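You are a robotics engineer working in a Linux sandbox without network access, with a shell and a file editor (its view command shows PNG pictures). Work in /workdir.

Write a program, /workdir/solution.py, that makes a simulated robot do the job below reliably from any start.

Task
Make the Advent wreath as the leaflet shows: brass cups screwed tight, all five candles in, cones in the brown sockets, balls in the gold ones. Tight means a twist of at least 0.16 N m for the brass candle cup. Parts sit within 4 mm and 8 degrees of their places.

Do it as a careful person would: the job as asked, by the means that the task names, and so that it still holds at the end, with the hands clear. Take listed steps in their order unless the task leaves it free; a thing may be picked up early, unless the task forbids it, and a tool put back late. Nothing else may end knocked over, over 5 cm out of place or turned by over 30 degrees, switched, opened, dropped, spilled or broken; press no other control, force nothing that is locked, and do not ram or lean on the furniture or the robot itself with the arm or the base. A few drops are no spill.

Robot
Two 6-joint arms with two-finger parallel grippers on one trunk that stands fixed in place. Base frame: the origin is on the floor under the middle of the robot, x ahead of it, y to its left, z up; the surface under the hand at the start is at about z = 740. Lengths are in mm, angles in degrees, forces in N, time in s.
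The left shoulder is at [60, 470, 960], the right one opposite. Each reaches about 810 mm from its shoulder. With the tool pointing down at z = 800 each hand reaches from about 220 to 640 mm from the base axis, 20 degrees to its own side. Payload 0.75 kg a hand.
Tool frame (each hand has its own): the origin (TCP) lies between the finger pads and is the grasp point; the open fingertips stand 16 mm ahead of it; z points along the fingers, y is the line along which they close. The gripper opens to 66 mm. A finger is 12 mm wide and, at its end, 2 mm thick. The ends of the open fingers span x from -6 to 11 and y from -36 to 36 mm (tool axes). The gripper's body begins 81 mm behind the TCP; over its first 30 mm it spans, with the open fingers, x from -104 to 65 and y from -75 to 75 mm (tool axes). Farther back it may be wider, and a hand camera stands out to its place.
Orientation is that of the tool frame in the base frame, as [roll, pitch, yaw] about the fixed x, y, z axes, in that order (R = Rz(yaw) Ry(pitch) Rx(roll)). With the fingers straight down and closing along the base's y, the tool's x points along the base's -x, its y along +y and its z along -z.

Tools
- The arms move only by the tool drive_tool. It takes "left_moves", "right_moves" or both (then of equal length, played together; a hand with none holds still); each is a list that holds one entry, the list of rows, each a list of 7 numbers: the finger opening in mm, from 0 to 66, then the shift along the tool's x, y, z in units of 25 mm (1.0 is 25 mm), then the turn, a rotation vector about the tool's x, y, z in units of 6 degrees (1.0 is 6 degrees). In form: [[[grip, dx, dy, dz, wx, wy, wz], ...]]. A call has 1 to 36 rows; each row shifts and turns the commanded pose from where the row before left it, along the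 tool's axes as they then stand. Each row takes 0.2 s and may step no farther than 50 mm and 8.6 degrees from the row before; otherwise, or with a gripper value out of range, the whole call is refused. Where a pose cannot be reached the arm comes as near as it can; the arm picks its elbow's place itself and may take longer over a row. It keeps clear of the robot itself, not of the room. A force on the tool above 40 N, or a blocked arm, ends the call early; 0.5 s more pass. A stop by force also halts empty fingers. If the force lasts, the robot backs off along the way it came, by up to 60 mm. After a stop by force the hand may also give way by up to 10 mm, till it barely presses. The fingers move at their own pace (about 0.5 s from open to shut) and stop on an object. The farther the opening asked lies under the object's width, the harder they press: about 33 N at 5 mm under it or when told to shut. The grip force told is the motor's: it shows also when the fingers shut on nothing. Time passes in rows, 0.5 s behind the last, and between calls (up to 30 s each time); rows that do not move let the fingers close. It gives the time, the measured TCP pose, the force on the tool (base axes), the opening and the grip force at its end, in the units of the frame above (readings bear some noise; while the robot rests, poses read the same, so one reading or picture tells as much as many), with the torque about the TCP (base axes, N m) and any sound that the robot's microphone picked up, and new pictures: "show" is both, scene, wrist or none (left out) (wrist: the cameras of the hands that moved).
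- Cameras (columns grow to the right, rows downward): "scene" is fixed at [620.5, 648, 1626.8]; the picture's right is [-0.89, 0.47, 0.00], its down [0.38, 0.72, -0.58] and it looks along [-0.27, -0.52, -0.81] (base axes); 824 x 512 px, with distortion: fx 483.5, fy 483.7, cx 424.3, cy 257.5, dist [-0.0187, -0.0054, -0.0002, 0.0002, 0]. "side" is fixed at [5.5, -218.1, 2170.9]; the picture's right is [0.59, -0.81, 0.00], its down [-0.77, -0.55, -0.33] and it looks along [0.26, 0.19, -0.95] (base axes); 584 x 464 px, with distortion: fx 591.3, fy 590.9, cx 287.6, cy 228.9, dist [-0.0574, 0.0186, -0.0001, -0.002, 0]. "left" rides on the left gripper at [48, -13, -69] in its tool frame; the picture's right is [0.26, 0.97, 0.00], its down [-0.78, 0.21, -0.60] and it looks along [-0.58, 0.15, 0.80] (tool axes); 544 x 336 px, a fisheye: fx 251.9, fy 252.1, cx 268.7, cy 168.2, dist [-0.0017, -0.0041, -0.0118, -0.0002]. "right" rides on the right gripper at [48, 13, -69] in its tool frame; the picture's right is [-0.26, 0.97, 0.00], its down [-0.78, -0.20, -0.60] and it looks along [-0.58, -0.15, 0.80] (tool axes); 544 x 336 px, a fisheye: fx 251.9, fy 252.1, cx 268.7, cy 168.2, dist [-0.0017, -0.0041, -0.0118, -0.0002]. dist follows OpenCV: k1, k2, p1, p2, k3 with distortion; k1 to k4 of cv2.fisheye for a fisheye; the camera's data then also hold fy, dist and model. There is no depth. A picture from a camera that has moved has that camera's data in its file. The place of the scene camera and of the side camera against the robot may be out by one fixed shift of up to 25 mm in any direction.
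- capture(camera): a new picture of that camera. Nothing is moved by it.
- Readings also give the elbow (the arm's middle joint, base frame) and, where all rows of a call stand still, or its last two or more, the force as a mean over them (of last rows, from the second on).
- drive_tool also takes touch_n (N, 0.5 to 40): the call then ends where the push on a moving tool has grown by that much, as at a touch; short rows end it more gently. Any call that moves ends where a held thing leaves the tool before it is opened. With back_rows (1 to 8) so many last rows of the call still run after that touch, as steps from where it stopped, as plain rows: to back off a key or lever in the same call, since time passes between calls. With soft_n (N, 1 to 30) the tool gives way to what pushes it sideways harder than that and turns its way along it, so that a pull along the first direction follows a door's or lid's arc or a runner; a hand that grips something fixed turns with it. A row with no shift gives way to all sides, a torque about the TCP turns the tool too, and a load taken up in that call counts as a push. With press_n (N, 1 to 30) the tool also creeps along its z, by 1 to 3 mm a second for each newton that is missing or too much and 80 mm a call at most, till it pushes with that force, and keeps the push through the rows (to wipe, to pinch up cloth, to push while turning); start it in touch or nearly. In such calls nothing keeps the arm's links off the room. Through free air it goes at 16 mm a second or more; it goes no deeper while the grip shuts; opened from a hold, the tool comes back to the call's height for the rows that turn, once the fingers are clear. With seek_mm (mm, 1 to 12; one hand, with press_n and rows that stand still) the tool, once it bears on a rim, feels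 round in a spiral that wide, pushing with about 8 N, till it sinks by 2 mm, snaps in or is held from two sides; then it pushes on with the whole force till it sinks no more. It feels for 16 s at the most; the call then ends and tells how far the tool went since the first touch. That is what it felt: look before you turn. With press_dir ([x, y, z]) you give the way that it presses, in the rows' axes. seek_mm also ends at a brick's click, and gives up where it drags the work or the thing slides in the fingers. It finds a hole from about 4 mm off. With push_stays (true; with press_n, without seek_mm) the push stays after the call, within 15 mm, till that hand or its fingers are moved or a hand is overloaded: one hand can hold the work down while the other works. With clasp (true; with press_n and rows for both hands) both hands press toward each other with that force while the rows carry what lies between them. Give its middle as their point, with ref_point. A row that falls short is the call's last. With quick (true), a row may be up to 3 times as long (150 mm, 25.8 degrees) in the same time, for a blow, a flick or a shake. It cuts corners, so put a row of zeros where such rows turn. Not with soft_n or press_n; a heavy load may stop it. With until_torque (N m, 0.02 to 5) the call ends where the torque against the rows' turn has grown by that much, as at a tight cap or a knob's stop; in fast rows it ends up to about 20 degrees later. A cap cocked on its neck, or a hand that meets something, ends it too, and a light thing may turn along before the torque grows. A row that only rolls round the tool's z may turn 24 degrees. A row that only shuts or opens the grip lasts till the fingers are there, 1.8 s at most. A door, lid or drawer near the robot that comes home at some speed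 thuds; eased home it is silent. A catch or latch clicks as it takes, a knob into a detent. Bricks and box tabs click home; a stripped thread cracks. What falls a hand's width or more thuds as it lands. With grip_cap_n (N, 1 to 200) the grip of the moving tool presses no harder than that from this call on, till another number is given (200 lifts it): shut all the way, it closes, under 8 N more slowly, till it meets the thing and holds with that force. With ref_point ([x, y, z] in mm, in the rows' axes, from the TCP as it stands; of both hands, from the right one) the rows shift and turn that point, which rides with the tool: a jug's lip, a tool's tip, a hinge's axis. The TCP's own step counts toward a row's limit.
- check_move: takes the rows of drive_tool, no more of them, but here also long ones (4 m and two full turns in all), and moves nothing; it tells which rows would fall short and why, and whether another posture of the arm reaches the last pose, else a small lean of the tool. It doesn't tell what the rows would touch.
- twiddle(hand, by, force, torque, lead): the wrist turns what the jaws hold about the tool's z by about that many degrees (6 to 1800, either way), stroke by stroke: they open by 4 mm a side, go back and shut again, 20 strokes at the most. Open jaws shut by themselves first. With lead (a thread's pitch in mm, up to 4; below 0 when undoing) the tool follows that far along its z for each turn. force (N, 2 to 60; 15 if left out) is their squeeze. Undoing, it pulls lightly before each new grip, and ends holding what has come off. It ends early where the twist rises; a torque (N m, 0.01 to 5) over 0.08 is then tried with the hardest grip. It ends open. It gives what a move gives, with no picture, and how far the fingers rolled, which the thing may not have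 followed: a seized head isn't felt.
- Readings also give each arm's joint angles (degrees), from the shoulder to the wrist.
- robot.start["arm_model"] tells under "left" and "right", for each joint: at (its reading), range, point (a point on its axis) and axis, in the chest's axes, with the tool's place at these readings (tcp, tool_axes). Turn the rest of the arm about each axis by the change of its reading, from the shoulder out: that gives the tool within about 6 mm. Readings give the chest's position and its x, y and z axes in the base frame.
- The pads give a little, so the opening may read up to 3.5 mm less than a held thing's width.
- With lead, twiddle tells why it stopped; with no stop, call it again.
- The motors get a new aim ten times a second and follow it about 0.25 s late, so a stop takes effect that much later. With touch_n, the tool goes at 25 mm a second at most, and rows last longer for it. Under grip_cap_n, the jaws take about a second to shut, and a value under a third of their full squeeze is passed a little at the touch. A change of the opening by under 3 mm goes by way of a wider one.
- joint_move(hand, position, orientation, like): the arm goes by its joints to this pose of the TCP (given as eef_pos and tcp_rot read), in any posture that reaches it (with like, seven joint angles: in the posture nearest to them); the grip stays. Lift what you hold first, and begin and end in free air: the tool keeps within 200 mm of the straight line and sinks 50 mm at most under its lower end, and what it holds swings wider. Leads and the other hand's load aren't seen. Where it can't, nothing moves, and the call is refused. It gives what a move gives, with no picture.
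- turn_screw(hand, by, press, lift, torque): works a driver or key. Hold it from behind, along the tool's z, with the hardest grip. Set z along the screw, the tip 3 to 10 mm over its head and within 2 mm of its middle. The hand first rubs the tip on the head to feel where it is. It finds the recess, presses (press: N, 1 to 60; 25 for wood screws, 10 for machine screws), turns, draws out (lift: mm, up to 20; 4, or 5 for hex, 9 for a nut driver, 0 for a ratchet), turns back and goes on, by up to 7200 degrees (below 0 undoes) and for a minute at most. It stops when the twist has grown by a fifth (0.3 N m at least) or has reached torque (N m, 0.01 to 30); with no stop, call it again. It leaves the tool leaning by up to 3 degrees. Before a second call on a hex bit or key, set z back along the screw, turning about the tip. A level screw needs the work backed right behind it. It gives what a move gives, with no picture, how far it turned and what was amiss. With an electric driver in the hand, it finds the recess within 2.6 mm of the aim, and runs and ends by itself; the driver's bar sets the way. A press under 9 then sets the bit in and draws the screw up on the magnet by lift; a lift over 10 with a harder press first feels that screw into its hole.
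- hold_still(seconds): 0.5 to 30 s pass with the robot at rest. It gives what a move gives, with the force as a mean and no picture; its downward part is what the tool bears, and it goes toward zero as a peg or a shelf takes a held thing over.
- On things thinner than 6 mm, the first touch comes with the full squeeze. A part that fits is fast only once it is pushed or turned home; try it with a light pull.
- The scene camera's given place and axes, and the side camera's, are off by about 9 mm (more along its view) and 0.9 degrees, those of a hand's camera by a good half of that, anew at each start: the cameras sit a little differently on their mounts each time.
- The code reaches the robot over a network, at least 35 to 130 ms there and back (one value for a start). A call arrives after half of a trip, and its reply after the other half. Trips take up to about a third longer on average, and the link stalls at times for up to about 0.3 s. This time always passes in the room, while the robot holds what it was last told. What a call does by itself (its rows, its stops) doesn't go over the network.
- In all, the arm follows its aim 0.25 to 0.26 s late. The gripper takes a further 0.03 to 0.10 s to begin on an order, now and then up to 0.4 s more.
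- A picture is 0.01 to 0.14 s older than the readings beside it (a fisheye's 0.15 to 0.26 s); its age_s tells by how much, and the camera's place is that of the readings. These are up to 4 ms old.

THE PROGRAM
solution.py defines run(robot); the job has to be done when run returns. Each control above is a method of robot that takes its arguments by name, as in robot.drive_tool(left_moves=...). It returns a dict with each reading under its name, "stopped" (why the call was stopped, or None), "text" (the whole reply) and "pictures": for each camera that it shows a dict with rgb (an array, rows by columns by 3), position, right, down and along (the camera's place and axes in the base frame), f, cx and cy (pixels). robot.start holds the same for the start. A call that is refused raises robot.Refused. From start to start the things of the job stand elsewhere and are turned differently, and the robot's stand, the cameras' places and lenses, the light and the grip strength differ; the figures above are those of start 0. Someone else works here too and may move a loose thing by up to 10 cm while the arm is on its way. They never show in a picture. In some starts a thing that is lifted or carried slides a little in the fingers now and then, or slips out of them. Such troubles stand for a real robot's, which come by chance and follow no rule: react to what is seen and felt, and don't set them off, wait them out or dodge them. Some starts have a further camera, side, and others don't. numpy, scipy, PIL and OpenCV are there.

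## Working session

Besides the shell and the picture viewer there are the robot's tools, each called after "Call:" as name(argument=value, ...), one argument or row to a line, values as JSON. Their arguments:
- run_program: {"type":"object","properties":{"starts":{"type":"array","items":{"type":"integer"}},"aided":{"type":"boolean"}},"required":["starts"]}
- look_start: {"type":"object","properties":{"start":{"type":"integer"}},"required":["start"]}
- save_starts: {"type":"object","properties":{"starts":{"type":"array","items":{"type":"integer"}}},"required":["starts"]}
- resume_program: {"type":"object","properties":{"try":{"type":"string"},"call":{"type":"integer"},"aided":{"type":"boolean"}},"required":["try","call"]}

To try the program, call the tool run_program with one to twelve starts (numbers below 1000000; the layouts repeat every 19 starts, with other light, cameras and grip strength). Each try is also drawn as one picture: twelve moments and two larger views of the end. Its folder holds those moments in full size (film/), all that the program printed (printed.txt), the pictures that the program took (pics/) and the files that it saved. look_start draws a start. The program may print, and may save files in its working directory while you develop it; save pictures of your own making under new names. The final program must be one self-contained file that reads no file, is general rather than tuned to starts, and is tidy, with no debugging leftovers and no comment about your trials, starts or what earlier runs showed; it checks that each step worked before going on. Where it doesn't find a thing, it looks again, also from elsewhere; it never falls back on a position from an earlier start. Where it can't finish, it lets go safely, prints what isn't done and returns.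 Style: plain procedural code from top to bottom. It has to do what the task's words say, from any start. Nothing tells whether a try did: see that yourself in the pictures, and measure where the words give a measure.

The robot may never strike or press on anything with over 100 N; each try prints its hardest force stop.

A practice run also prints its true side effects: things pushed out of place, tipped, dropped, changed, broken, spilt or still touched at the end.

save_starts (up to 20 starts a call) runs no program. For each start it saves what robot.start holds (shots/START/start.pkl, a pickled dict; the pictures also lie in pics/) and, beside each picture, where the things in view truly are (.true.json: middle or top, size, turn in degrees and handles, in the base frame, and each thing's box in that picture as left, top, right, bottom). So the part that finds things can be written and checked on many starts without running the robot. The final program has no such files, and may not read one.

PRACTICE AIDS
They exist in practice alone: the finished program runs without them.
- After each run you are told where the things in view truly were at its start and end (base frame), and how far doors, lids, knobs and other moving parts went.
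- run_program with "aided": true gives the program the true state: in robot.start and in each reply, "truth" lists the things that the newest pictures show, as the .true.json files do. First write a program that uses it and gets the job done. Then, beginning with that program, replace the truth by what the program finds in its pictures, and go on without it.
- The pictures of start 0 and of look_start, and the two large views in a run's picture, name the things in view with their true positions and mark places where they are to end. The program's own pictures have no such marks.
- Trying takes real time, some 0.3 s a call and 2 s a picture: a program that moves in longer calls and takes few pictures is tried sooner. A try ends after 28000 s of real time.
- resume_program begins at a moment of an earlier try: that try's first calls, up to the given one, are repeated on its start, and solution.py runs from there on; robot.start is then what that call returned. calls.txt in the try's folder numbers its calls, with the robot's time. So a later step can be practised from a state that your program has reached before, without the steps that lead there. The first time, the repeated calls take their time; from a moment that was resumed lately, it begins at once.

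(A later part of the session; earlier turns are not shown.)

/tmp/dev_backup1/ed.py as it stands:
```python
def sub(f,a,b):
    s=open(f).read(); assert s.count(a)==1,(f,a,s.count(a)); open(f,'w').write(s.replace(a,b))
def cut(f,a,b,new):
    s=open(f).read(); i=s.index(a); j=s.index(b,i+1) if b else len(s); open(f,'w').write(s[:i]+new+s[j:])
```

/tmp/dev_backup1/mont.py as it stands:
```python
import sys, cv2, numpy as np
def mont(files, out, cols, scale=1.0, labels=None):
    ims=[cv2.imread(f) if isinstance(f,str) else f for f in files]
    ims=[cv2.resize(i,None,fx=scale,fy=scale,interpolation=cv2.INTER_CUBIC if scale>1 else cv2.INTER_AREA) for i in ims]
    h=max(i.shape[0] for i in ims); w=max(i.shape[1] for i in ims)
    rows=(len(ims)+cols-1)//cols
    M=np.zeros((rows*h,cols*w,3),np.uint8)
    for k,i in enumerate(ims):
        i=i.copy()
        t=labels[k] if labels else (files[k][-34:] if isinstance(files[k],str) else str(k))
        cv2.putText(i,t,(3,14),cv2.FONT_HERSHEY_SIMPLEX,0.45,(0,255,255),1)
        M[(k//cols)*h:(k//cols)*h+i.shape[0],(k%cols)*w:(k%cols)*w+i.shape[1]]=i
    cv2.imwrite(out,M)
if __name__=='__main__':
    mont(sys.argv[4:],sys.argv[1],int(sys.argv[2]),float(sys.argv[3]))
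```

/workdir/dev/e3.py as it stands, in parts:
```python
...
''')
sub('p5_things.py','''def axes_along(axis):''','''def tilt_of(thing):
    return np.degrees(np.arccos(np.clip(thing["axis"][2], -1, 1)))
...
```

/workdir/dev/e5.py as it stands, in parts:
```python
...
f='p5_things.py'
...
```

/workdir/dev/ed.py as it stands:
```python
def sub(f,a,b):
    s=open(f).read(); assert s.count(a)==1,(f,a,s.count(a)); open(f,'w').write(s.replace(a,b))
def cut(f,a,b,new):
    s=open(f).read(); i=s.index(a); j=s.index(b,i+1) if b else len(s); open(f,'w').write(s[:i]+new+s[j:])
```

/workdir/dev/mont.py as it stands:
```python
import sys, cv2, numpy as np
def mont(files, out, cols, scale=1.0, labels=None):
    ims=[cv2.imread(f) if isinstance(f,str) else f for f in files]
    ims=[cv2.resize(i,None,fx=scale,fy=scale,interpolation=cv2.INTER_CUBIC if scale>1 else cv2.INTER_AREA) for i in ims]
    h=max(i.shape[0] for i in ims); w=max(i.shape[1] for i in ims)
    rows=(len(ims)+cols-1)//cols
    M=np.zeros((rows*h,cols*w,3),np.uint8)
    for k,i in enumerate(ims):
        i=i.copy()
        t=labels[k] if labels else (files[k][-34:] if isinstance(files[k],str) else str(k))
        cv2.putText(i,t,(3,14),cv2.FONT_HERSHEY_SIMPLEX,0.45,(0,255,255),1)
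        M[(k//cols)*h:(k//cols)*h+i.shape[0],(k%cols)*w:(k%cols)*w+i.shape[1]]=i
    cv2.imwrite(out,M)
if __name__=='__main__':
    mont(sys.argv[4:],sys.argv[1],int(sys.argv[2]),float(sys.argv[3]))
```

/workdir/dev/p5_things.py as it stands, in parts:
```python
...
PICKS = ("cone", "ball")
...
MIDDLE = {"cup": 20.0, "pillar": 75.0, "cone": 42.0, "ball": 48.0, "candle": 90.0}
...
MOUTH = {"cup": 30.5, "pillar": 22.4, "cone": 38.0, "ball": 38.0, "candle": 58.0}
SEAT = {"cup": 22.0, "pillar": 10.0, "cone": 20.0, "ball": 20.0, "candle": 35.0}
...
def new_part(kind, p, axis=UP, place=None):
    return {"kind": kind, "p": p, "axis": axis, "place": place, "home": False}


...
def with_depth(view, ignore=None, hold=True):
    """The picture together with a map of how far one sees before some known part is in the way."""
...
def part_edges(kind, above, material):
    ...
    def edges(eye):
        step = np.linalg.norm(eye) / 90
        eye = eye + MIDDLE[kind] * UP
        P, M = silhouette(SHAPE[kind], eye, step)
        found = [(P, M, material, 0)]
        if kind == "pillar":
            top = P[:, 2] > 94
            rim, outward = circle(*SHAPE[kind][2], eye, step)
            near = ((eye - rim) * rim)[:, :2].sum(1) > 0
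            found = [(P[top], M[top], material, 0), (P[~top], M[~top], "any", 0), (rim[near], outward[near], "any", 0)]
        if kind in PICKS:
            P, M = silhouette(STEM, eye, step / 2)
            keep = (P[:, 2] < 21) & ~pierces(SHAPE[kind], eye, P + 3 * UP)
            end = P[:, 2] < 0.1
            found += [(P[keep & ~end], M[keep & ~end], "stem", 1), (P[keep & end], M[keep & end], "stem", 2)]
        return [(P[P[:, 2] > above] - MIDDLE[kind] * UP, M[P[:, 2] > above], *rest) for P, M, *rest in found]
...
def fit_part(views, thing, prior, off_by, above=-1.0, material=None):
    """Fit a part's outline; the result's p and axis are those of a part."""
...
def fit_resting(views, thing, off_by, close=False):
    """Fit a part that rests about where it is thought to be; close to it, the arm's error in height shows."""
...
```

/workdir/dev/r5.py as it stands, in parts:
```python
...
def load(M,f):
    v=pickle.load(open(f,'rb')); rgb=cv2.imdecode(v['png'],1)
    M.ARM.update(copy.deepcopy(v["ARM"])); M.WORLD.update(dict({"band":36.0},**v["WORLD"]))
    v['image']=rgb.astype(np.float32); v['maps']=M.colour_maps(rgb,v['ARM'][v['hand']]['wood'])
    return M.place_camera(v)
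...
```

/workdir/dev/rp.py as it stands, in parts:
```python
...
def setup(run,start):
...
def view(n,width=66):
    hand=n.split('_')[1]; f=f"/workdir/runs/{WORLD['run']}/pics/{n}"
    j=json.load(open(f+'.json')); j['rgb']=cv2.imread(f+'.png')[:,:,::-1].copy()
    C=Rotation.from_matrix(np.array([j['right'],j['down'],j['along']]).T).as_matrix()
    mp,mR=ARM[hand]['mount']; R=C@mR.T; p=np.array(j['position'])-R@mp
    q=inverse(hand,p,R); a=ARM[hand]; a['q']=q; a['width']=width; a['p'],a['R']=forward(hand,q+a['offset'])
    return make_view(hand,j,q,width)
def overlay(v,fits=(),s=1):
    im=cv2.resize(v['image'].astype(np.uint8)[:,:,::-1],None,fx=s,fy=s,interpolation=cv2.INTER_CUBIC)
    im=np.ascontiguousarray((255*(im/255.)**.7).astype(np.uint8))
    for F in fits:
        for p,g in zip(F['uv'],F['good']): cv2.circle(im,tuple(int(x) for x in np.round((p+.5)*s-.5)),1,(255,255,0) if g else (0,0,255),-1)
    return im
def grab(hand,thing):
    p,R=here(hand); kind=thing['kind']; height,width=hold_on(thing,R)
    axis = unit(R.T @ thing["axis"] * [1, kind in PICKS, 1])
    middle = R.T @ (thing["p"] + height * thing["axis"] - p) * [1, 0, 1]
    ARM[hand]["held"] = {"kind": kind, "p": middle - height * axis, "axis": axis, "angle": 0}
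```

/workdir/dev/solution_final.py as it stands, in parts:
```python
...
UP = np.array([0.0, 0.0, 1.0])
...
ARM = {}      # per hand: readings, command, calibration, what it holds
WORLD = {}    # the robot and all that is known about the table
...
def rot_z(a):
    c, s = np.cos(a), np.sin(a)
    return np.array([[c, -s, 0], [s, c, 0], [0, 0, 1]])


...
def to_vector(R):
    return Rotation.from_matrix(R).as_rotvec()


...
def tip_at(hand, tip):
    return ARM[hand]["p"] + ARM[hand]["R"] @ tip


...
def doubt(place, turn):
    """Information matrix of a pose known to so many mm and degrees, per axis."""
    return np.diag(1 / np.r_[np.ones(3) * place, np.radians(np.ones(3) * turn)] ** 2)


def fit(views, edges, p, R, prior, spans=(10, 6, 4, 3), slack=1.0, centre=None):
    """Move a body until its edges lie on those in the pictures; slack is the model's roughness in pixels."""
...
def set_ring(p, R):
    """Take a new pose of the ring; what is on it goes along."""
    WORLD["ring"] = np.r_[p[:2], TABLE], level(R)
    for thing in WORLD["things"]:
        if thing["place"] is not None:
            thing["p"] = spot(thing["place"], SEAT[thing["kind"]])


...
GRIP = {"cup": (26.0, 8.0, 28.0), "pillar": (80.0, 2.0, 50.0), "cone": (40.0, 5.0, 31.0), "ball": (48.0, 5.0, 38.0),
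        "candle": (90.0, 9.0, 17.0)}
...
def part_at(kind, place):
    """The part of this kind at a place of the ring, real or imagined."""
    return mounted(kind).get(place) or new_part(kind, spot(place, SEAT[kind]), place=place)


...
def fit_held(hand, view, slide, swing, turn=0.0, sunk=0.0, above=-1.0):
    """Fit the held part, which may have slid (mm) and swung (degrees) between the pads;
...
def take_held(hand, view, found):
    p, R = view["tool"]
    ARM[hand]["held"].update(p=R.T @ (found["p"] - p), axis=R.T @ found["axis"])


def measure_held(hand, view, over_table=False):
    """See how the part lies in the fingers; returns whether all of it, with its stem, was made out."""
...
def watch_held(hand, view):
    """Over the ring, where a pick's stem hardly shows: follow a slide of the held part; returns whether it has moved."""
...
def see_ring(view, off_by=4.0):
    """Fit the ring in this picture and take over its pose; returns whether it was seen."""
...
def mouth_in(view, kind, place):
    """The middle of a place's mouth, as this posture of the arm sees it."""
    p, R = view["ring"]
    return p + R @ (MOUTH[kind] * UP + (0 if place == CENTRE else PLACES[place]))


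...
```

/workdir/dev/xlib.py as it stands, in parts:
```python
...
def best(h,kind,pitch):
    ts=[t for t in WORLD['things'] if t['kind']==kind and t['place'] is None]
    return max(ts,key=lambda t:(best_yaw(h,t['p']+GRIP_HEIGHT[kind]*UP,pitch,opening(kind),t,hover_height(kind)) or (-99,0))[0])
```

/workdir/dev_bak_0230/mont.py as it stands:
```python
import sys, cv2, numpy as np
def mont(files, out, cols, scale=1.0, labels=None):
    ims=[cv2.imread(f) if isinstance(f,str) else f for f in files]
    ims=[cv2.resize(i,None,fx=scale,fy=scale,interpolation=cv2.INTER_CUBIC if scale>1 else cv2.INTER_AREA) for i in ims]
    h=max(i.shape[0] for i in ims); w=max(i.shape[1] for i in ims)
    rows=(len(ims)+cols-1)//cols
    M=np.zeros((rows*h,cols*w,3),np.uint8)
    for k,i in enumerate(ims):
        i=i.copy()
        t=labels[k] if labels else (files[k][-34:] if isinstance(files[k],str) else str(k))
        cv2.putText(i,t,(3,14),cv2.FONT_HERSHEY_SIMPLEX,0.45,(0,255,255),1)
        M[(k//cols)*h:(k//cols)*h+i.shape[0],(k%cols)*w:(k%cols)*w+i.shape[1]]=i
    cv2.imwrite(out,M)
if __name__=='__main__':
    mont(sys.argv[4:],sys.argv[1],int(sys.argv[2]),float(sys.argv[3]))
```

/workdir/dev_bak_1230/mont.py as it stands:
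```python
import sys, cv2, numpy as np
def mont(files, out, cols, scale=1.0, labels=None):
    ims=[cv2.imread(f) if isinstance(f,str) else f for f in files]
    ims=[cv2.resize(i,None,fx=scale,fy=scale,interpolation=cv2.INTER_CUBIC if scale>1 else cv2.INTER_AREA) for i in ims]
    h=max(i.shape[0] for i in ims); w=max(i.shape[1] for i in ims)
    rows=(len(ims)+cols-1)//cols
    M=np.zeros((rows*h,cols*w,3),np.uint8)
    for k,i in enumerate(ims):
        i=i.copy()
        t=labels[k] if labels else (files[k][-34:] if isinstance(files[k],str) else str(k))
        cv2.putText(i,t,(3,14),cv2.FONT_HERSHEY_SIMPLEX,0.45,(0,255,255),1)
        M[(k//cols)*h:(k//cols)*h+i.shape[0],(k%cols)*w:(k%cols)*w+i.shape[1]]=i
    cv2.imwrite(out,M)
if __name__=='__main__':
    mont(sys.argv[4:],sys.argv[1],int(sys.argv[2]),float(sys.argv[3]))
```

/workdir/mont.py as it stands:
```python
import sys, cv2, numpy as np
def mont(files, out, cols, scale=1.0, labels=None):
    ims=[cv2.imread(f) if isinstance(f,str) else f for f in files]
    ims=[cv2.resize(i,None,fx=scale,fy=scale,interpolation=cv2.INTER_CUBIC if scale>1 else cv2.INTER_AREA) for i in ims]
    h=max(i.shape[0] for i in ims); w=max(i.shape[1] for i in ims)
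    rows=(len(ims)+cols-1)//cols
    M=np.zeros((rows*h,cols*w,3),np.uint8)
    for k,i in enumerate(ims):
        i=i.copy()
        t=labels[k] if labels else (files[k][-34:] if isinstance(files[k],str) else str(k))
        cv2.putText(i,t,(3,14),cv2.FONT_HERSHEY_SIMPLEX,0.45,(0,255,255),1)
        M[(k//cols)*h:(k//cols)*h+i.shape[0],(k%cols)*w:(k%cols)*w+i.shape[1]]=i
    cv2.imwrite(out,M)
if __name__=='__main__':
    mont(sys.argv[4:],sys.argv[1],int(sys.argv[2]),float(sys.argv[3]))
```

```bash
cd /workdir/dev; cat > r14.py <<'E'
from rp import *
np.set_printoptions(precision=2,suppress=True,linewidth=200)
pics=setup('038_start420',420)
hand='right'
print(WORLD['ring'][0],np.degrees(to_vector(WORLD['ring'][1])))
R0=WORLD['ring'][1]
set_ring(WORLD['ring'][0]+[8,5,0],rot_z(np.radians(17))@R0)
for k in (2,5,8,11): WORLD['things'].append(part_at('cup',k))
WORLD['things'].append(part_at('pillar',12)); WORLD['things'].append(part_at('cone',9))
v=view('881_right',50); print(see_ring(v,6))
cone=part_at('cone',6)
v=view('884_right',50); f=fit_resting([with_depth(v,cone)],cone,4,close=True); cone.update(p=f['p'],axis=f['axis']); grab(hand,cone)
W=26
def st(): 
    h=ARM[hand]['held']; return f"held p {h['p']} swing {np.degrees(np.arctan2(-h['axis'][0],-h['axis'][2])):.1f} lean {np.degrees(np.arcsin(h['axis'][1])):.1f}"
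print(st())
v=view('890_right',W); print(measure_held(hand,v),st())
ims=[]
for a,b,c in ((894,898,909),(912,916,927),(930,934,946),(949,953,964),(967,971,980),(983,987,998),(1001,1005,None)):
    v=view(f'{a}_right',W); w=watch_held(hand,v); s=see_ring(v); print(a,w,s,s and mouth_in(v,'cone',0))
    v=view(f'{b}_right',W); w=watch_held(hand,v)
    F=fit([with_depth(v)], ring_edges, *WORLD["ring"], doubt([1,1, 1.0], [0.3, 0.3, 1/4]),(5,4,4,3))
    s=see_ring(v,1.0); print(b,w,s,s and mouth_in(v,'cone',0),'foot',tip_at(hand,ARM[hand]['held']['p']),F['count'],round(F['share'],2),'tool z',v['tool'][1][:,2],np.degrees(ARM[hand]['q']))
    ims.append(overlay(v,[F,fit_held(hand,v,.1,.15)],3)[0:500,600:1100])
    if c:
        v=view(f'{c}_right',W); print('   ',c,measure_held(hand,v,True),st())
v=view('1014_right',W)
found = max((fit_held(hand, v, 3.0, 10.0, turn, above=23) for turn in (0, -20, 20)), key=lambda f: f["count"])
F=fit([with_depth(v)], ring_edges, *WORLD["ring"], doubt([1.5,1.5, 1.0], [0.3, 0.3, 1.5/4]),(5,4,4,3))
print('ring',F['count'],F['share'],see_ring(v,1.5)); v.setdefault('ring',WORLD['ring'])
kind='cone'
print('off',found["p"] + MIDDLE[kind] * (found["axis"] - UP) - mouth_in(v, kind, 0) + (MOUTH[kind] - SEAT[kind]) * UP,found['share'],found['axis'],'foot',tip_at(hand,ARM[hand]['held']['p']),mouth_in(v,kind,0))
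ims.append(overlay(v,[F,found],3)[0:500,600:1100])
mont(ims,'/workdir/v/f420b.png',4,0.8)
E
python3 r14.py
```

```text
misfit 0.5386245770523435
[429.24 -59.29 740.  ] [0.   0.   0.48]
True
held p [19.48 -1.02 44.71] swing 29.8 lean 1.5
True held p [18.83 -1.2  42.42] swing 30.1 lean 1.2
894 False True [559.08 -49.4  777.78]
898 False True [558.17 -48.52 777.93] foot [559.17 -48.64 785.8 ] 167 0.81 tool z [ 0.37  0.34 -0.87] [37.08 49.79 60.06  6.73 44.03  0.95]
    909 True held p [20.87 -1.33 40.99] swing 32.1 lean 1.3
912 False True [559.14 -49.23 777.85]
916 False True [559.37 -48.22 778.23] foot [559.37 -47.09 784.99] 168 0.79 tool z [ 0.39  0.36 -0.85] [37.19 49.45 61.6   6.8  41.05  1.35]
    927 True held p [22.18 -1.23 40.07] swing 33.7 lean 1.1
930 False True [559.25 -49.36 777.75]
934 False True [559.05 -49.18 777.98] foot [557.25 -48.51 785.44] 172 0.82 tool z [ 0.4   0.37 -0.84] [37.26 48.48 63.87  6.68 38.62  1.28]
    946 True held p [23.12 -1.48 39.35] swing 35.2 lean 1.5
949 False True [558.88 -48.94 777.85]
953 False True [558.86 -49.19 777.61] foot [558.68 -48.19 787.17] 185 0.86 tool z [ 0.3   0.48 -0.83] [ 33.93  49.39  62.32  24.17  41.36 -28.49]
    964 True held p [24.1  -1.5  38.58] swing 36.8 lean 1.6
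967 False True [558.82 -48.96 777.52]
971 False True [558.97 -48.96 777.61] foot [558.27 -49.9  785.17] 178 0.82 tool z [ 0.31  0.49 -0.81] [ 33.73  48.77  64.52  26.18  38.79 -30.5 ]
    980 True held p [25.12 -1.51 37.83] swing 38.4 lean 1.7
983 False True [558.99 -48.61 777.7 ]
987 False True [558.81 -48.82 777.65] foot [560.05 -49.84 785.3 ] 160 0.82 tool z [ 0.19  0.58 -0.79] [ 30.5   51.61  59.88  39.04  46.69 -54.64]
    998 True held p [26.12 -1.53 36.91] swing 40.1 lean 1.8
1001 False True [558.87 -48.76 777.67]
1005 False True [558.67 -48.62 777.94] foot [558.98 -49.89 786.19] 159 0.82 tool z [ 0.19  0.6  -0.78] [ 30.24  51.25  61.01  41.52  45.88 -56.87]
ring 165 0.6470588235294118 True
off [ 3.81  1.22 -0.67] 0.7901234567901234 [0.23 0.36 0.91] foot [560.67 -48.75 757.54] [558.83 -48.96 777.71]
```

View /workdir/v/f420b.png

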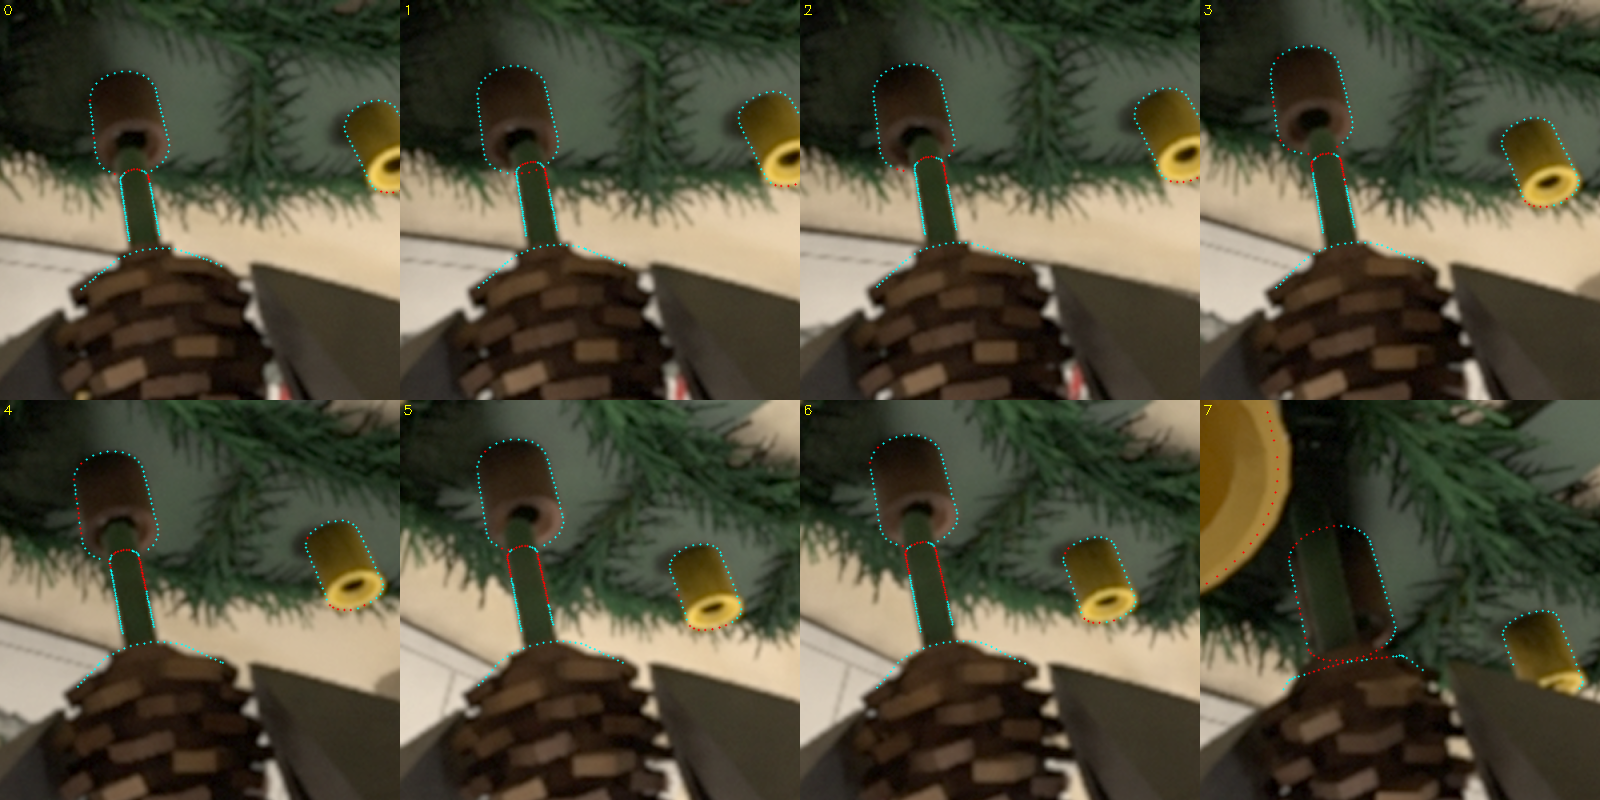

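```bash
cd /workdir/dev; cat > r15.py <<'E'
exec(open('r14.py').read().split("ims=[]")[0].replace("v=view('890_right',W); print(measure_held(hand,v),st())",""))
ims=[overlay(view('884_right',50),[f],3)[100:750,550:1100]]
for c in (890,909,927,946,964,980,998):
    v=view(f'{c}_right',W); print('   ',c,measure_held(hand,v,c>890),st())
    F=fit_held(hand,v,.1,.15); print(F['count'],F['share'],[ (int(F['good'][F['label']==l].sum()),int((F['label']==l).sum())) for l in range(3)])
    for turn in (0,12,24):
        G=fit_held(hand,v,7,20,turn); R=v['tool'][1]; a=R.T@G['axis']; print('      free',turn,G['count'],G['whole'],np.degrees(np.arctan2(-a[0],-a[2])).round(1),R.T@(G['p']-v['tool'][0]),R.T@(G['p']+GRIP['cone'][0]*G['axis']-v['tool'][0]))
    ims.append(overlay(v,[F],3)[100:750,550:1100])
mont(ims,'/workdir/v/f420c.png',4,0.72)
print(ARM[hand]['camera'][0],ARM[hand]['mount'][0],GRIP)
E
python3 r15.py
```

```text
misfit 0.5386245770523435
[429.24 -59.29 740.  ] [0.   0.   0.48]
True
held p [19.48 -1.02 44.71] swing 29.8 lean 1.5
    890 True held p [18.83 -1.2  42.42] swing 30.1 lean 1.2
131 0.8791946308724832 [(67, 74), (53, 58), (11, 16)]
      free 0 122 True 30.4 [19.91 -0.93 41.12] [-0.3  -0.3   6.61]
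      free 12 131 True 35.8 [23.14 -0.29 39.14] [-0.23 -0.3   6.68]
      free 24 120 False 65.3 [36.44  3.64 20.12] [0.22 0.24 3.49]
    909 True held p [20.87 -1.33 40.99] swing 32.1 lean 1.3
141 0.9276315789473685 [(71, 75), (60, 60), (10, 16)]
      free 0 152 True 38.9 [24.87 -0.61 38.06] [-0.26 -0.42  6.94]
      free 12 151 True 39.1 [24.91 -0.61 38.06] [-0.33 -0.42  7.02]
      free 24 150 True 39.3 [24.94 -0.6  38.04] [-0.37 -0.42  7.07]
    927 True held p [22.18 -1.23 40.07] swing 33.7 lean 1.1
141 0.9215686274509803 [(69, 74), (62, 62), (10, 16)]
      free 0 151 True 40.6 [25.96 -0.53 37.12] [-0.04 -0.49  6.73]
      free 12 153 True 40.7 [26.01 -0.53 37.08] [-0.09 -0.47  6.76]
      free 24 153 True 41.0 [26.06 -0.52 37.07] [-0.16 -0.49  6.86]
    946 True held p [23.12 -1.48 39.35] swing 35.2 lean 1.5
142 0.9342105263157895 [(70, 73), (62, 62), (10, 16)]
      free 0 155 True 44.8 [28.15 -0.56 35.21] [-0.04 -0.39  6.84]
      free 12 156 True 45.0 [28.21 -0.55 35.15] [-0.07 -0.37  6.86]
      free 24 156 True 45.1 [28.24 -0.55 35.12] [-0.11 -0.38  6.9 ]
    964 True held p [24.1  -1.5  38.58] swing 36.8 lean 1.6
146 0.9419354838709677 [(72, 74), (64, 64), (10, 16)]
      free 0 160 True 47.0 [29.46 -0.47 33.77] [ 0.2  -0.38  6.49]
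      free 12 158 True 47.4 [29.56 -0.46 33.66] [ 0.14 -0.39  6.56]
      free 24 158 True 47.6 [29.61 -0.45 33.6 ] [ 0.09 -0.39  6.61]
    980 True held p [25.12 -1.51 37.83] swing 38.4 lean 1.7
144 0.9411764705882353 [(70, 72), (64, 64), (10, 16)]
      free 0 157 True 49.2 [30.57 -0.44 32.54] [ 0.31 -0.34  6.38]
      free 12 157 True 49.4 [30.65 -0.42 32.42] [ 0.26 -0.34  6.42]
      free 24 159 True 49.7 [30.7  -0.4  32.35] [ 0.21 -0.35  6.45]
    998 True held p [26.12 -1.53 36.91] swing 40.1 lean 1.8
146 0.9419354838709677 [(70, 72), (66, 66), (10, 16)]
      free 0 156 True 51.6 [31.99 -0.29 30.61] [ 0.66 -0.22  5.75]
      free 12 154 True 51.9 [32.08 -0.26 30.46] [ 0.59 -0.24  5.79]
      free 24 157 True 52.3 [32.15 -0.24 30.31] [ 0.48 -0.26  5.87]
[ 48.59  12.83 -72.67] [ 47.14  12.61 -70.2 ] {'cup': (26.0, 8.0, 28.0), 'pillar': (80.0, 2.0, 50.0), 'cone': (40.0, 5.0, 31.0), 'ball': (48.0, 5.0, 38.0), 'candle': (90.0, 9.0, 17.0)}
```

View /workdir/v/f420c.png

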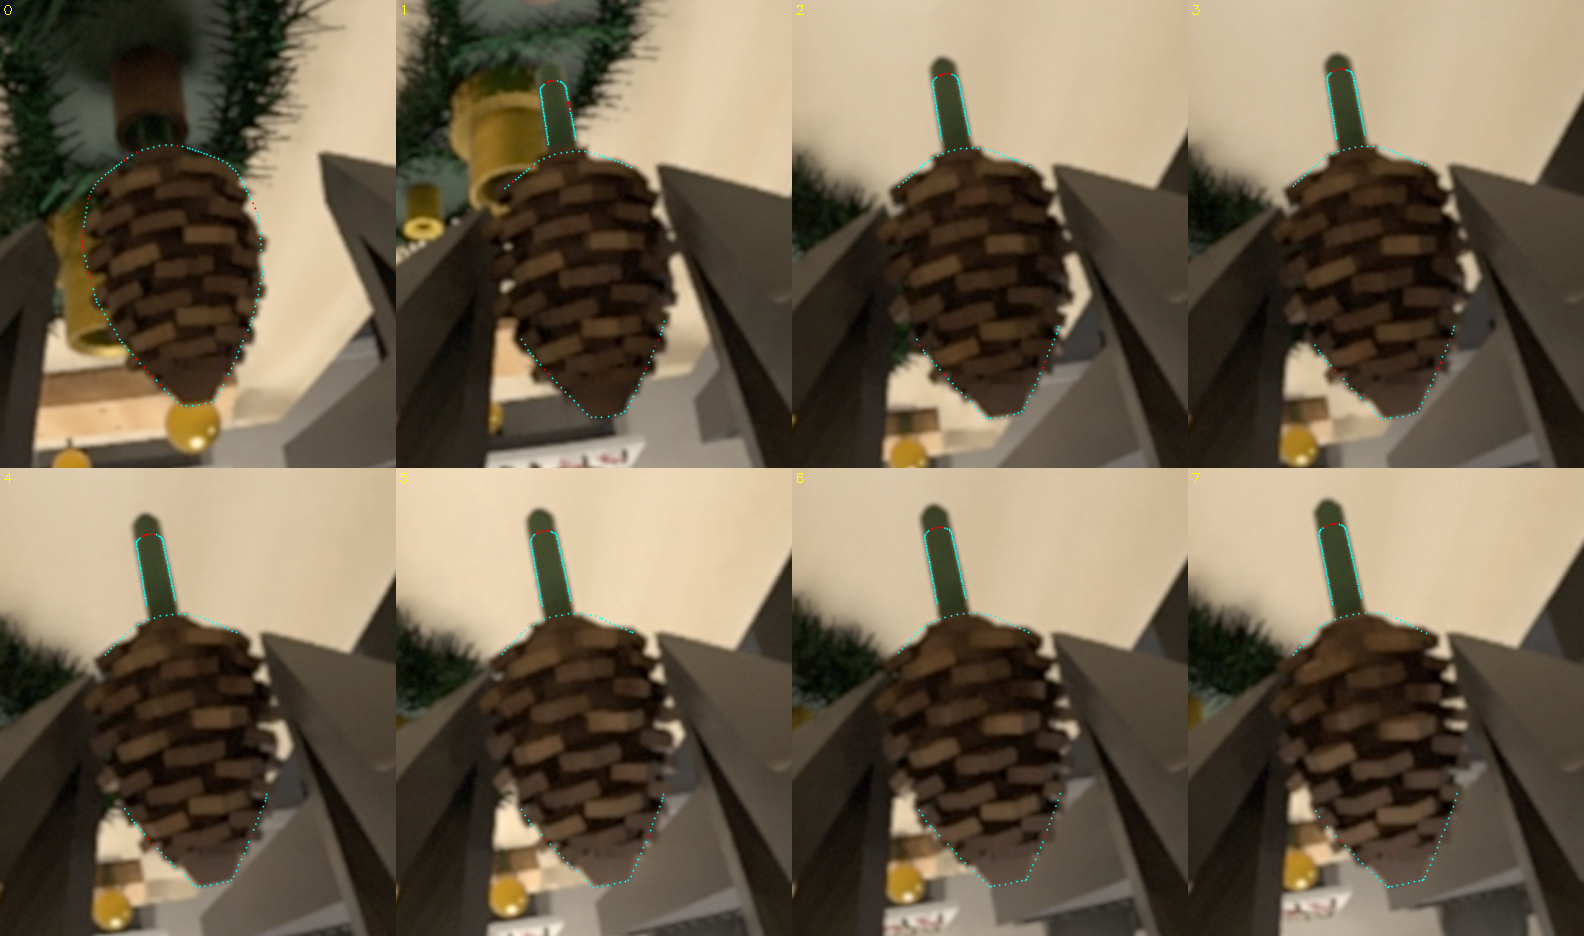

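```bash
cd /workdir/dev; nproc; cat r11.py; echo ----; cat r10.py | head -40; sed -n '878,893p' ../runs/038_start420/calls.txt; grep -n 'label"\]' ../solution.py; sed -n 905,965p ../solution.py
```

```text
2
from rp import *
import io,contextlib,copy
def scores(views,order):
    xs, ys = np.arange(100.0, 800, 5), np.arange(-740.0, 700, 5)
    layers = [top_view(view, "timber", xs, ys, TABLE + 28) for view in views]
    timber = sum(colour for colour, _ in layers) / (sum(seen for _, seen in layers) + 0.1); T=timber.copy()
    around = np.stack([*np.meshgrid(np.arange(-32, 33) * 5.0, np.arange(-32, 33) * 5.0, indexing="ij")], -1)
    table = np.stack(np.meshgrid(xs, ys, [TABLE], indexing="ij"), -1).reshape(-1, 3); out=[]
    for name in order:
        length, width, _=BOXES[name]; best = []
        for yaw in np.radians(np.arange(0, 180, 3)):
            gap = (np.abs(around @ rot_z(yaw)[:2, :2]) - [length / 2, width / 2]).max(-1)
            inside, border = gap < 0, (gap > 0) & (gap < 20)
            score = cv2.filter2D(timber, -1, np.float32(inside / inside.sum() - border / border.sum()), borderType=cv2.BORDER_CONSTANT)
            best.append((score.max(), yaw, int(score.argmax())))
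        score, yaw, i = max(best); WORLD["boxes"][name] = table[i], rot_z(yaw)
        timber[box_distance(name, table)[0].reshape(timber.shape) < 15] = 0
        out.append(f'{name[0]} {score:.2f} ({table[i][0]:.0f},{table[i][1]:.0f})')
    return ' '.join(out),T
run=sys.argv[1]; ims=[];lab=[]
for d in sorted(glob.glob(f'/workdir/runs/{run}_*')):
    s=int(d.split('start')[1])
    with contextlib.redirect_stdout(io.StringIO()): pics=setup(d.split('/')[-1],s)
    V=[view(n) for n in pics[18:32]]
    a,T=scores(V,('rack','block')); print(s,a,'|',scores(V,('block','rack'))[0],flush=True)
    ims.append(cv2.cvtColor((T*255).astype(np.uint8),cv2.COLOR_GRAY2BGR)); lab.append(str(s))
mont(ims,f'/workdir/v/t{run}.png',4,1,lab)
----
from rp import *
ims=[];lab=[]
for run,s,c,names in (('033',999331,(605,-402),(1018,1022)),('033',999331,(595,-347),(1157,1161)),('032',406,(605,-402),None)):
    pics=setup(f'{run}_start{s}',s); a=ARM['right']
    print(s,'mount',a['mount'][0].round(1),'camera',a['camera'][0].round(1),np.degrees(a['offset']).round(2))
    if names is None:
        names=[int(n.split('_')[0]) for n in pics[-60:-14] if 'right' in n and np.linalg.norm(np.array(json.load(open(f'/workdir/runs/{run}_start{s}/pics/{n}.json'))['position'])[:2]-c)<90][:2]
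    t=new_part('candle',np.array([*c,745.5]))
    for n,o in zip(names,(7,2.5)):
        v=view(f'{n}_right',39); f=fit_resting([v],t,o,close=True); t.update(p=f['p'],axis=f['axis'])
        print(n,'candle',f['p'].round(1),'tool read',forward('right',a['q'])[0].round(1),'true',a['p'].round(1),'cam',v['c'].round(1),'z',a['R'][:,2].round(2),'hover',hover_point(t,a['R']).round(1),'grip',grip_point(t,a['R']).round(1))
        ims.append(overlay(v,[f])); lab.append(f'{s} {n}')
mont(ims,'/workdir/v/m1.png',2,1,lab)
878 1192.5 s capture
879 1193.4 s drive_tool
880 1194.2 s drive_tool
881 1195.0 s drive_tool
882 1195.9 s drive_tool
883 1196.8 s drive_tool
884 1197.6 s drive_tool
885 1198.5 s drive_tool
886 1199.7 s drive_tool
887 1204.8 s drive_tool
888 1205.9 s drive_tool
889 1206.0 s capture
890 1210.9 s drive_tool
891 1211.9 s drive_tool
892 1212.1 s capture
893 1213.1 s drive_tool
1608:    sides, end = (found["good"][found["label"] == label] for label in (1, 2))


def fit_seated(views, thing):
    """Fit a part at its place; the result also tells whether it stands upright and at its full depth there."""
    kind = thing["kind"]
    seat = spot(thing["place"], SEAT[kind] + THREAD * (kind == "cup" and not thing["home"]))
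    found = fit_resting(views, dict(thing, p=seat), 3)
    if kind in ("pillar", *PICKS):
        again = fit_part(views, dict(thing, p=found["p"] + 3 * UP), doubt([2, 2, 8], 3), 4, MOUTH[kind] - SEAT[kind])
        found = again if again["count"] > 1.06 * found["count"] + 3 else found
    off = found["off"] = found["p"] + MIDDLE[kind] * (found["axis"] - UP) - seat
    found["sits"] = np.hypot(off[0], off[1]) < 7 and off[2] < 4 and tilt_of(found) < 7
    return found


def fit_leaning(views, thing, outline):
    """A clearly better fit than this outline, for a part that leans on something; else None."""
    kind, middle, axes = thing["kind"], middle_of(thing), axes_along(thing["axis"])
    leans = [thing["axis"]] + [axes @ tilted(heading, 22) for heading in range(0, 360, 60)]
    best = max((fit_part(views, new_part(kind, middle - MIDDLE[kind] * axis, axis), doubt(8, 15), 9) for axis in leans),
               key=lambda f: f["share"])
    return best if best["share"] > max(0.6, outline["share"] + 0.2) else None


# ---------------------------------------------------------------- surveying the table

def colour_at(views, material, groups):
    """A material's mean strength at each group of points; a picture counts where it shows all of them."""
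    total, weight = 0.0, 0.15
    for view in views:
        uv = project(view, groups)
        seen = sample(view["free"], uv).min(1) * (300 / np.linalg.norm(groups[:, 0] - view["c"], axis=1)) ** 2
        total, weight = total + seen * sample(view["maps"][material], uv).mean(1), weight + seen
    return total / weight


def votes(views, kind, feet, axis):
    """How much the pictures look as if a part were at each of these spots."""
    total, weight = np.zeros(len(feet)), np.full(len(feet), 0.15)
    blobs = BLOBS[kind][-1:] if kind == "pillar" and axis[2] > 0.95 else BLOBS[kind]    # its sides are in shade
    for view in views:
        inside, outside = [], []
        for z, r in blobs:
            centre = feet + z * axis
            sight = unit(centre - view["c"])
            side = unit(np.cross(sight, axis))
            rise = np.cross(side, sight)
            inside += [centre + 0.6 * r * d for d in (side, -side, rise, -rise)]
            outside += [centre + (r + 7) * d for d in (side, -side)]
            if z == blobs[-1][0]:
                outside.append(centre + (r + 14) * rise)
            if z == blobs[0][0] and kind != "candle":
                outside.append(centre - (r + 14) * rise)
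        uv = project(view, np.stack(inside + outside, 1))
        value, n = sample(view["maps"][COLOUR[kind]], uv), len(inside)
        seen = sample(view["free"], uv[:, :n]).min(1) * (300 / np.linalg.norm(feet - view["c"], axis=1)) ** 2
        total += seen * (value[:, :n].mean(1) - value[:, n:].mean(1))
        weight += seen
    return total / weight
```

```bash
cd /workdir/dev; cp solution_final.py sol038.py; cp -r /workdir/dev /workdir/dev_bak_1510 2>/dev/null; cat > e20.py <<'E'
from ed import *
sub('p5_things.py','''            end = P[:, 2] < 0.1
''','''            end = (P[:, 2] < 0.1) & (M[:, 2] < 0.8 * M[:, 2].min(initial=0))
''')
E
python3 e20.py; python3 final.py
cat > r16.py <<'E'
from rp import *
import io,contextlib,time
import sol038 as O
np.set_printoptions(precision=1,suppress=True,linewidth=200)
NEW=S.part_edges; OLD=O.part_edges
def sw(h): return np.degrees(np.arctan2(-h['axis'][0],-h['axis'][2]))
def tl(v,G):
    R=v['tool'][1]; return {'axis':R.T@G['axis'],'p':R.T@(G['p']-v['tool'][0])}
cases=[]
for d in sorted(sum([glob.glob(f'/workdir/runs/{r}_*') for r in sys.argv[2:]],[]))[int(sys.argv[1])::2]:
    s=int(d.split('start')[1])
    with contextlib.redirect_stdout(io.StringIO()): pics=setup(d.split('/')[-1],s)
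    P=np.array([json.load(open(f'{d}/pics/{n}.json'))['position'] for n in pics]); H=[n.split('_')[1] for n in pics]
    for i in range(34,len(pics)-3):
        if not(H[i]==H[i-1]==H[i-2]==H[i+1] and 32<P[i,2]-P[i-1,2]<52 and np.linalg.norm((P[i]-P[i-1])[:2])<12 and P[i-2,2]-P[i-1,2]>35 and int(pics[i-1].split('_')[0])-int(pics[i-2].split('_')[0])<6): continue
        hand=H[i]; ARM[hand]['held']=None; best=None
        for kind in PICKS:
            v=view(pics[i-1],52); p,R=v['tool']
            t=new_part(kind,p+(3+GRIP[kind][1])*R[:,2]-GRIP[kind][0]*UP)
            f=fit_part([v],t,doubt([4,4,3],0.7),4,24.0)
            if best is None or f['share']>best[0]: best=(f['share'],dict(t,p=f['p'],axis=f['axis']))
        if best[0]<0.62: continue
        kind=best[1]['kind']; grab(hand,best[1]); h=ARM[hand]['held']; h['p']=np.array([0,0,GRIP[kind][1]+.7])-GRIP[kind][0]*h['axis']
        W=GRIP[kind][2]-4
        v=view(pics[i],W)
        S.part_edges=OLD; o=fit_held(hand,v,1.5,3.0); S.part_edges=NEW; n=fit_held(hand,v,1.5,3.0); w=fit_held(hand,v,7,10)
        line=f"{s} {pics[i][:6]} {kind} old {int(o['whole'])} new {int(n['whole'])} tip {int(n['good'][n['label']==2].sum())}/{int((n['label']==2).sum())} wide {int(w['whole'])} dfoot {np.linalg.norm(w['p']-n['p']):.1f}"
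        if o['whole']: take_held(hand,v,o)
        table=P[i+1,2]<P[i+2,2]-5 or np.linalg.norm((P[i+1]-P[i+2])[:2])>60
        v=view(pics[i+1],W); n2=fit_held(hand,v,1.5,3.0) if table else fit_held(hand,v,.1,.15); w2=fit_held(hand,v,7,10)
        line+=f" | {'table' if table else 'ring'} new {int(n2['whole'])} wide {int(w2['whole'])} dfoot {np.linalg.norm(w2['p']-n2['p']):.1f} counts {n2['count']} {w2['count']}"
        if table: line+=f" measured {int(measure_held(hand,v,True))}"
        print(line,flush=True); ARM[hand]['held']=None
E
ls ../shots | tr '\n' ' '; (time OMP_NUM_THREADS=1 python3 r16.py 0 032 033 038 > lg0.txt 2>&1) 2>&1 | grep real & OMP_NUM_THREADS=1 python3 r16.py 1 032 033 038 > lg1.txt 2>&1; wait; cat lg0.txt lg1.txt > lgA.txt; wc -l lgA.txt; tail -3 lg0.txt; awk '{print $3,"old",$5,"new",$7,"wide",$11}' lgA.txt | sort | uniq -c; awk '{print $3,$15,"new",$17,"wide",$19,$26}' lgA.txt | sort | uniq -c
```

```text
unused globals []
2232 lines; longest 126
0 1 10 11 12 13 14 15 16 17 18 2 250420 3 4 400 401 402 403 404 405 406 407 408 409 410 411 412 413 414 415 416 417 418 420 421 422 423 424 425 426 427 428 429 430 431 5 5003 6 61234 7 777001 8 9 999331 real	2m14.170s
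337 lgA.txt
430 936_le ball old 1 new 1 tip 8/8 wide 1 dfoot 0.0 | ring new 0 wide 0 dfoot 12.6 counts 96 86
430 973_le ball old 1 new 1 tip 8/8 wide 1 dfoot 0.0 | ring new 0 wide 0 dfoot 2.1 counts 124 148
430 1086_r cone old 1 new 0 tip 4/8 wide 0 dfoot 1.8 | ring new 0 wide 0 dfoot 4.8 counts 118 130
     17 ball old 0 new 0 wide 0
      4 ball old 0 new 0 wide 1
      2 ball old 1 new 0 wide 0
      1 ball old 1 new 1 wide 0
    132 ball old 1 new 1 wide 1
     16 cone old 0 new 0 wide 0
      5 cone old 0 new 0 wide 1
      1 cone old 0 new 1 wide 0
      6 cone old 1 new 0 wide 0
      1 cone old 1 new 0 wide 1
    152 cone old 1 new 1 wide 1
    116 ball ring new 0 wide 0 
      3 ball ring new 0 wide 1 
     10 ball ring new 1 wide 1 
     10 ball table new 0 wide 0 0
      6 ball table new 0 wide 1 1
      1 ball table new 1 wide 0 1
     10 ball table new 1 wide 1 1
    119 cone ring new 0 wide 0 
      5 cone ring new 0 wide 1 
      1 cone ring new 1 wide 0 
     30 cone ring new 1 wide 1 
      5 cone table new 0 wide 0 0
      1 cone table new 0 wide 1 1
      1 cone table new 1 wide 0 1
     19 cone table new 1 wide 1 1
```

```bash
cd /workdir/dev; echo old1new0; grep "old 1 new 0" lgA.txt; echo table0; grep "measured 0" lgA.txt; echo ring01; grep "ring new 0 wide 1" lgA.txt; echo table01;  grep "table new 0 wide 1" lgA.txt; echo big; awk '$7==1 && $11==1 && $13>1.2' lgA.txt; awk '$7==1{print $9}' lgA.txt | sort | uniq -c | tr '\n' ' '
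```

```text
old1new0
413 704_ri cone old 1 new 0 tip 2/8 wide 0 dfoot 0.4 | ring new 0 wide 0 dfoot 2.1 counts 117 117
777001 796_ri ball old 1 new 0 tip 2/8 wide 0 dfoot 3.0 | table new 1 wide 1 dfoot 0.4 counts 179 182 measured 1
420 890_ri cone old 1 new 0 tip 3/8 wide 0 dfoot 0.8 | ring new 0 wide 1 dfoot 3.9 counts 147 150
430 746_ri cone old 1 new 0 tip 4/10 wide 0 dfoot 1.2 | table new 1 wide 1 dfoot 0.3 counts 158 157 measured 1
430 1086_r cone old 1 new 0 tip 4/8 wide 0 dfoot 1.8 | ring new 0 wide 0 dfoot 4.8 counts 118 130
401 687_ri cone old 1 new 0 tip 4/8 wide 0 dfoot 0.3 | ring new 1 wide 1 dfoot 1.6 counts 149 153
414 744_ri ball old 1 new 0 tip 2/8 wide 0 dfoot 0.2 | ring new 0 wide 0 dfoot 6.0 counts 78 104
421 1314_r cone old 1 new 0 tip 6/10 wide 1 dfoot 2.1 | ring new 1 wide 1 dfoot 2.7 counts 141 147
429 593_ri cone old 1 new 0 tip 5/8 wide 0 dfoot 0.2 | ring new 0 wide 0 dfoot 1.0 counts 115 119
table0
400 880_le ball old 1 new 1 tip 8/8 wide 1 dfoot 0.1 | table new 0 wide 0 dfoot 7.6 counts 63 126 measured 0
404 742_ri ball old 0 new 0 tip 0/0 wide 0 dfoot 0.9 | table new 0 wide 0 dfoot 1.6 counts 68 71 measured 0
404 957_le ball old 1 new 1 tip 8/8 wide 1 dfoot 0.0 | table new 0 wide 0 dfoot 3.1 counts 125 135 measured 0
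413 663_le cone old 1 new 1 tip 8/8 wide 1 dfoot 0.1 | table new 0 wide 0 dfoot 8.1 counts 77 80 measured 0
777001 866_le ball old 1 new 1 tip 8/8 wide 1 dfoot 0.0 | table new 0 wide 0 dfoot 2.7 counts 92 91 measured 0
426 521_ri cone old 1 new 1 tip 10/10 wide 1 dfoot 1.0 | table new 0 wide 0 dfoot 4.7 counts 93 151 measured 0
430 703_le cone old 1 new 1 tip 8/8 wide 1 dfoot 0.2 | table new 0 wide 0 dfoot 1.6 counts 124 128 measured 0
401 975_le ball old 1 new 1 tip 8/8 wide 1 dfoot 0.1 | table new 0 wide 0 dfoot 0.4 counts 114 110 measured 0
403 1063_l ball old 1 new 1 tip 6/6 wide 1 dfoot 0.1 | table new 0 wide 0 dfoot 5.2 counts 101 113 measured 0
412 701_le cone old 1 new 1 tip 8/8 wide 1 dfoot 0.8 | table new 0 wide 0 dfoot 10.1 counts 60 87 measured 0
414 850_le ball old 1 new 1 tip 8/8 wide 1 dfoot 0.1 | table new 0 wide 0 dfoot 0.1 counts 100 100 measured 0
416 1208_l ball old 1 new 1 tip 8/8 wide 1 dfoot 0.0 | table new 0 wide 0 dfoot 3.8 counts 154 136 measured 0
421 917_le cone old 1 new 1 tip 8/8 wide 1 dfoot 0.3 | table new 0 wide 0 dfoot 6.9 counts 34 129 measured 0
423 973_ri ball old 0 new 0 tip 0/0 wide 0 dfoot 2.3 | table new 0 wide 0 dfoot 0.7 counts 59 60 measured 0
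425 886_le ball old 1 new 1 tip 8/8 wide 1 dfoot 0.1 | table new 0 wide 0 dfoot 7.1 counts 79 93 measured 0
ring01
404 547_ri cone old 1 new 1 tip 8/8 wide 1 dfoot 0.4 | ring new 0 wide 1 dfoot 4.7 counts 141 136
406 930_le ball old 1 new 1 tip 10/10 wide 1 dfoot 0.0 | ring new 0 wide 1 dfoot 9.1 counts 194 171
250420 1251_l ball old 1 new 1 tip 8/8 wide 1 dfoot 0.0 | ring new 0 wide 1 dfoot 5.6 counts 167 154
420 890_ri cone old 1 new 0 tip 3/8 wide 0 dfoot 0.8 | ring new 0 wide 1 dfoot 3.9 counts 147 150
405 555_le cone old 1 new 1 tip 8/8 wide 1 dfoot 0.3 | ring new 0 wide 1 dfoot 7.7 counts 121 121
405 727_le cone old 1 new 1 tip 8/8 wide 1 dfoot 0.8 | ring new 0 wide 1 dfoot 6.8 counts 126 116
427 1019_l cone old 1 new 1 tip 8/8 wide 1 dfoot 0.5 | ring new 0 wide 1 dfoot 2.8 counts 129 128
427 1103_l ball old 1 new 1 tip 8/8 wide 1 dfoot 0.1 | ring new 0 wide 1 dfoot 1.2 counts 146 151
table01
404 918_le ball old 0 new 0 tip 0/8 wide 1 dfoot 12.1 | table new 0 wide 1 dfoot 12.5 counts 8 176 measured 1
413 852_ri ball old 0 new 0 tip 1/8 wide 0 dfoot 7.7 | table new 0 wide 1 dfoot 0.4 counts 133 146 measured 1
417 805_ri ball old 0 new 0 tip 0/8 wide 0 dfoot 6.1 | table new 0 wide 1 dfoot 2.2 counts 126 132 measured 1
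420 1660_r ball old 0 new 0 tip 8/8 wide 0 dfoot 10.5 | table new 0 wide 1 dfoot 2.1 counts 121 123 measured 1
403 944_ri ball old 0 new 0 tip 0/8 wide 0 dfoot 3.0 | table new 0 wide 1 dfoot 2.8 counts 146 156 measured 1
407 687_ri cone old 0 new 0 tip 0/8 wide 0 dfoot 0.8 | table new 0 wide 1 dfoot 6.2 counts 28 140 measured 1
999331 948_le ball old 0 new 0 tip 0/8 wide 1 dfoot 8.2 | table new 0 wide 1 dfoot 12.0 counts 42 173 measured 1
big
402 853_ri cone old 1 new 1 tip 6/8 wide 1 dfoot 1.3 | ring new 1 wide 1 dfoot 0.5 counts 149 147
402 1007_l ball old 1 new 1 tip 8/8 wide 1 dfoot 3.9 | ring new 0 wide 0 dfoot 3.3 counts 53 144
404 706_le cone old 1 new 1 tip 8/8 wide 1 dfoot 4.6 | ring new 1 wide 1 dfoot 2.1 counts 107 121
408 610_ri cone old 1 new 1 tip 12/12 wide 1 dfoot 1.3 | ring new 0 wide 0 dfoot 4.5 counts 171 157
408 726_le cone old 1 new 1 tip 8/8 wide 1 dfoot 2.6 | ring new 0 wide 0 dfoot 1.9 counts 106 113
413 626_ri cone old 1 new 1 tip 8/8 wide 1 dfoot 2.6 | ring new 1 wide 1 dfoot 0.5 counts 144 142
415 724_le cone old 1 new 1 tip 8/8 wide 1 dfoot 2.1 | ring new 0 wide 0 dfoot 6.0 counts 69 88
405 693_le cone old 1 new 1 tip 8/8 wide 1 dfoot 1.3 | ring new 0 wide 0 dfoot 4.4 counts 61 68
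     39 10/10       2 12/12       2 6/6       3 6/8       1 7/10     237 8/8       2 9/10 
```

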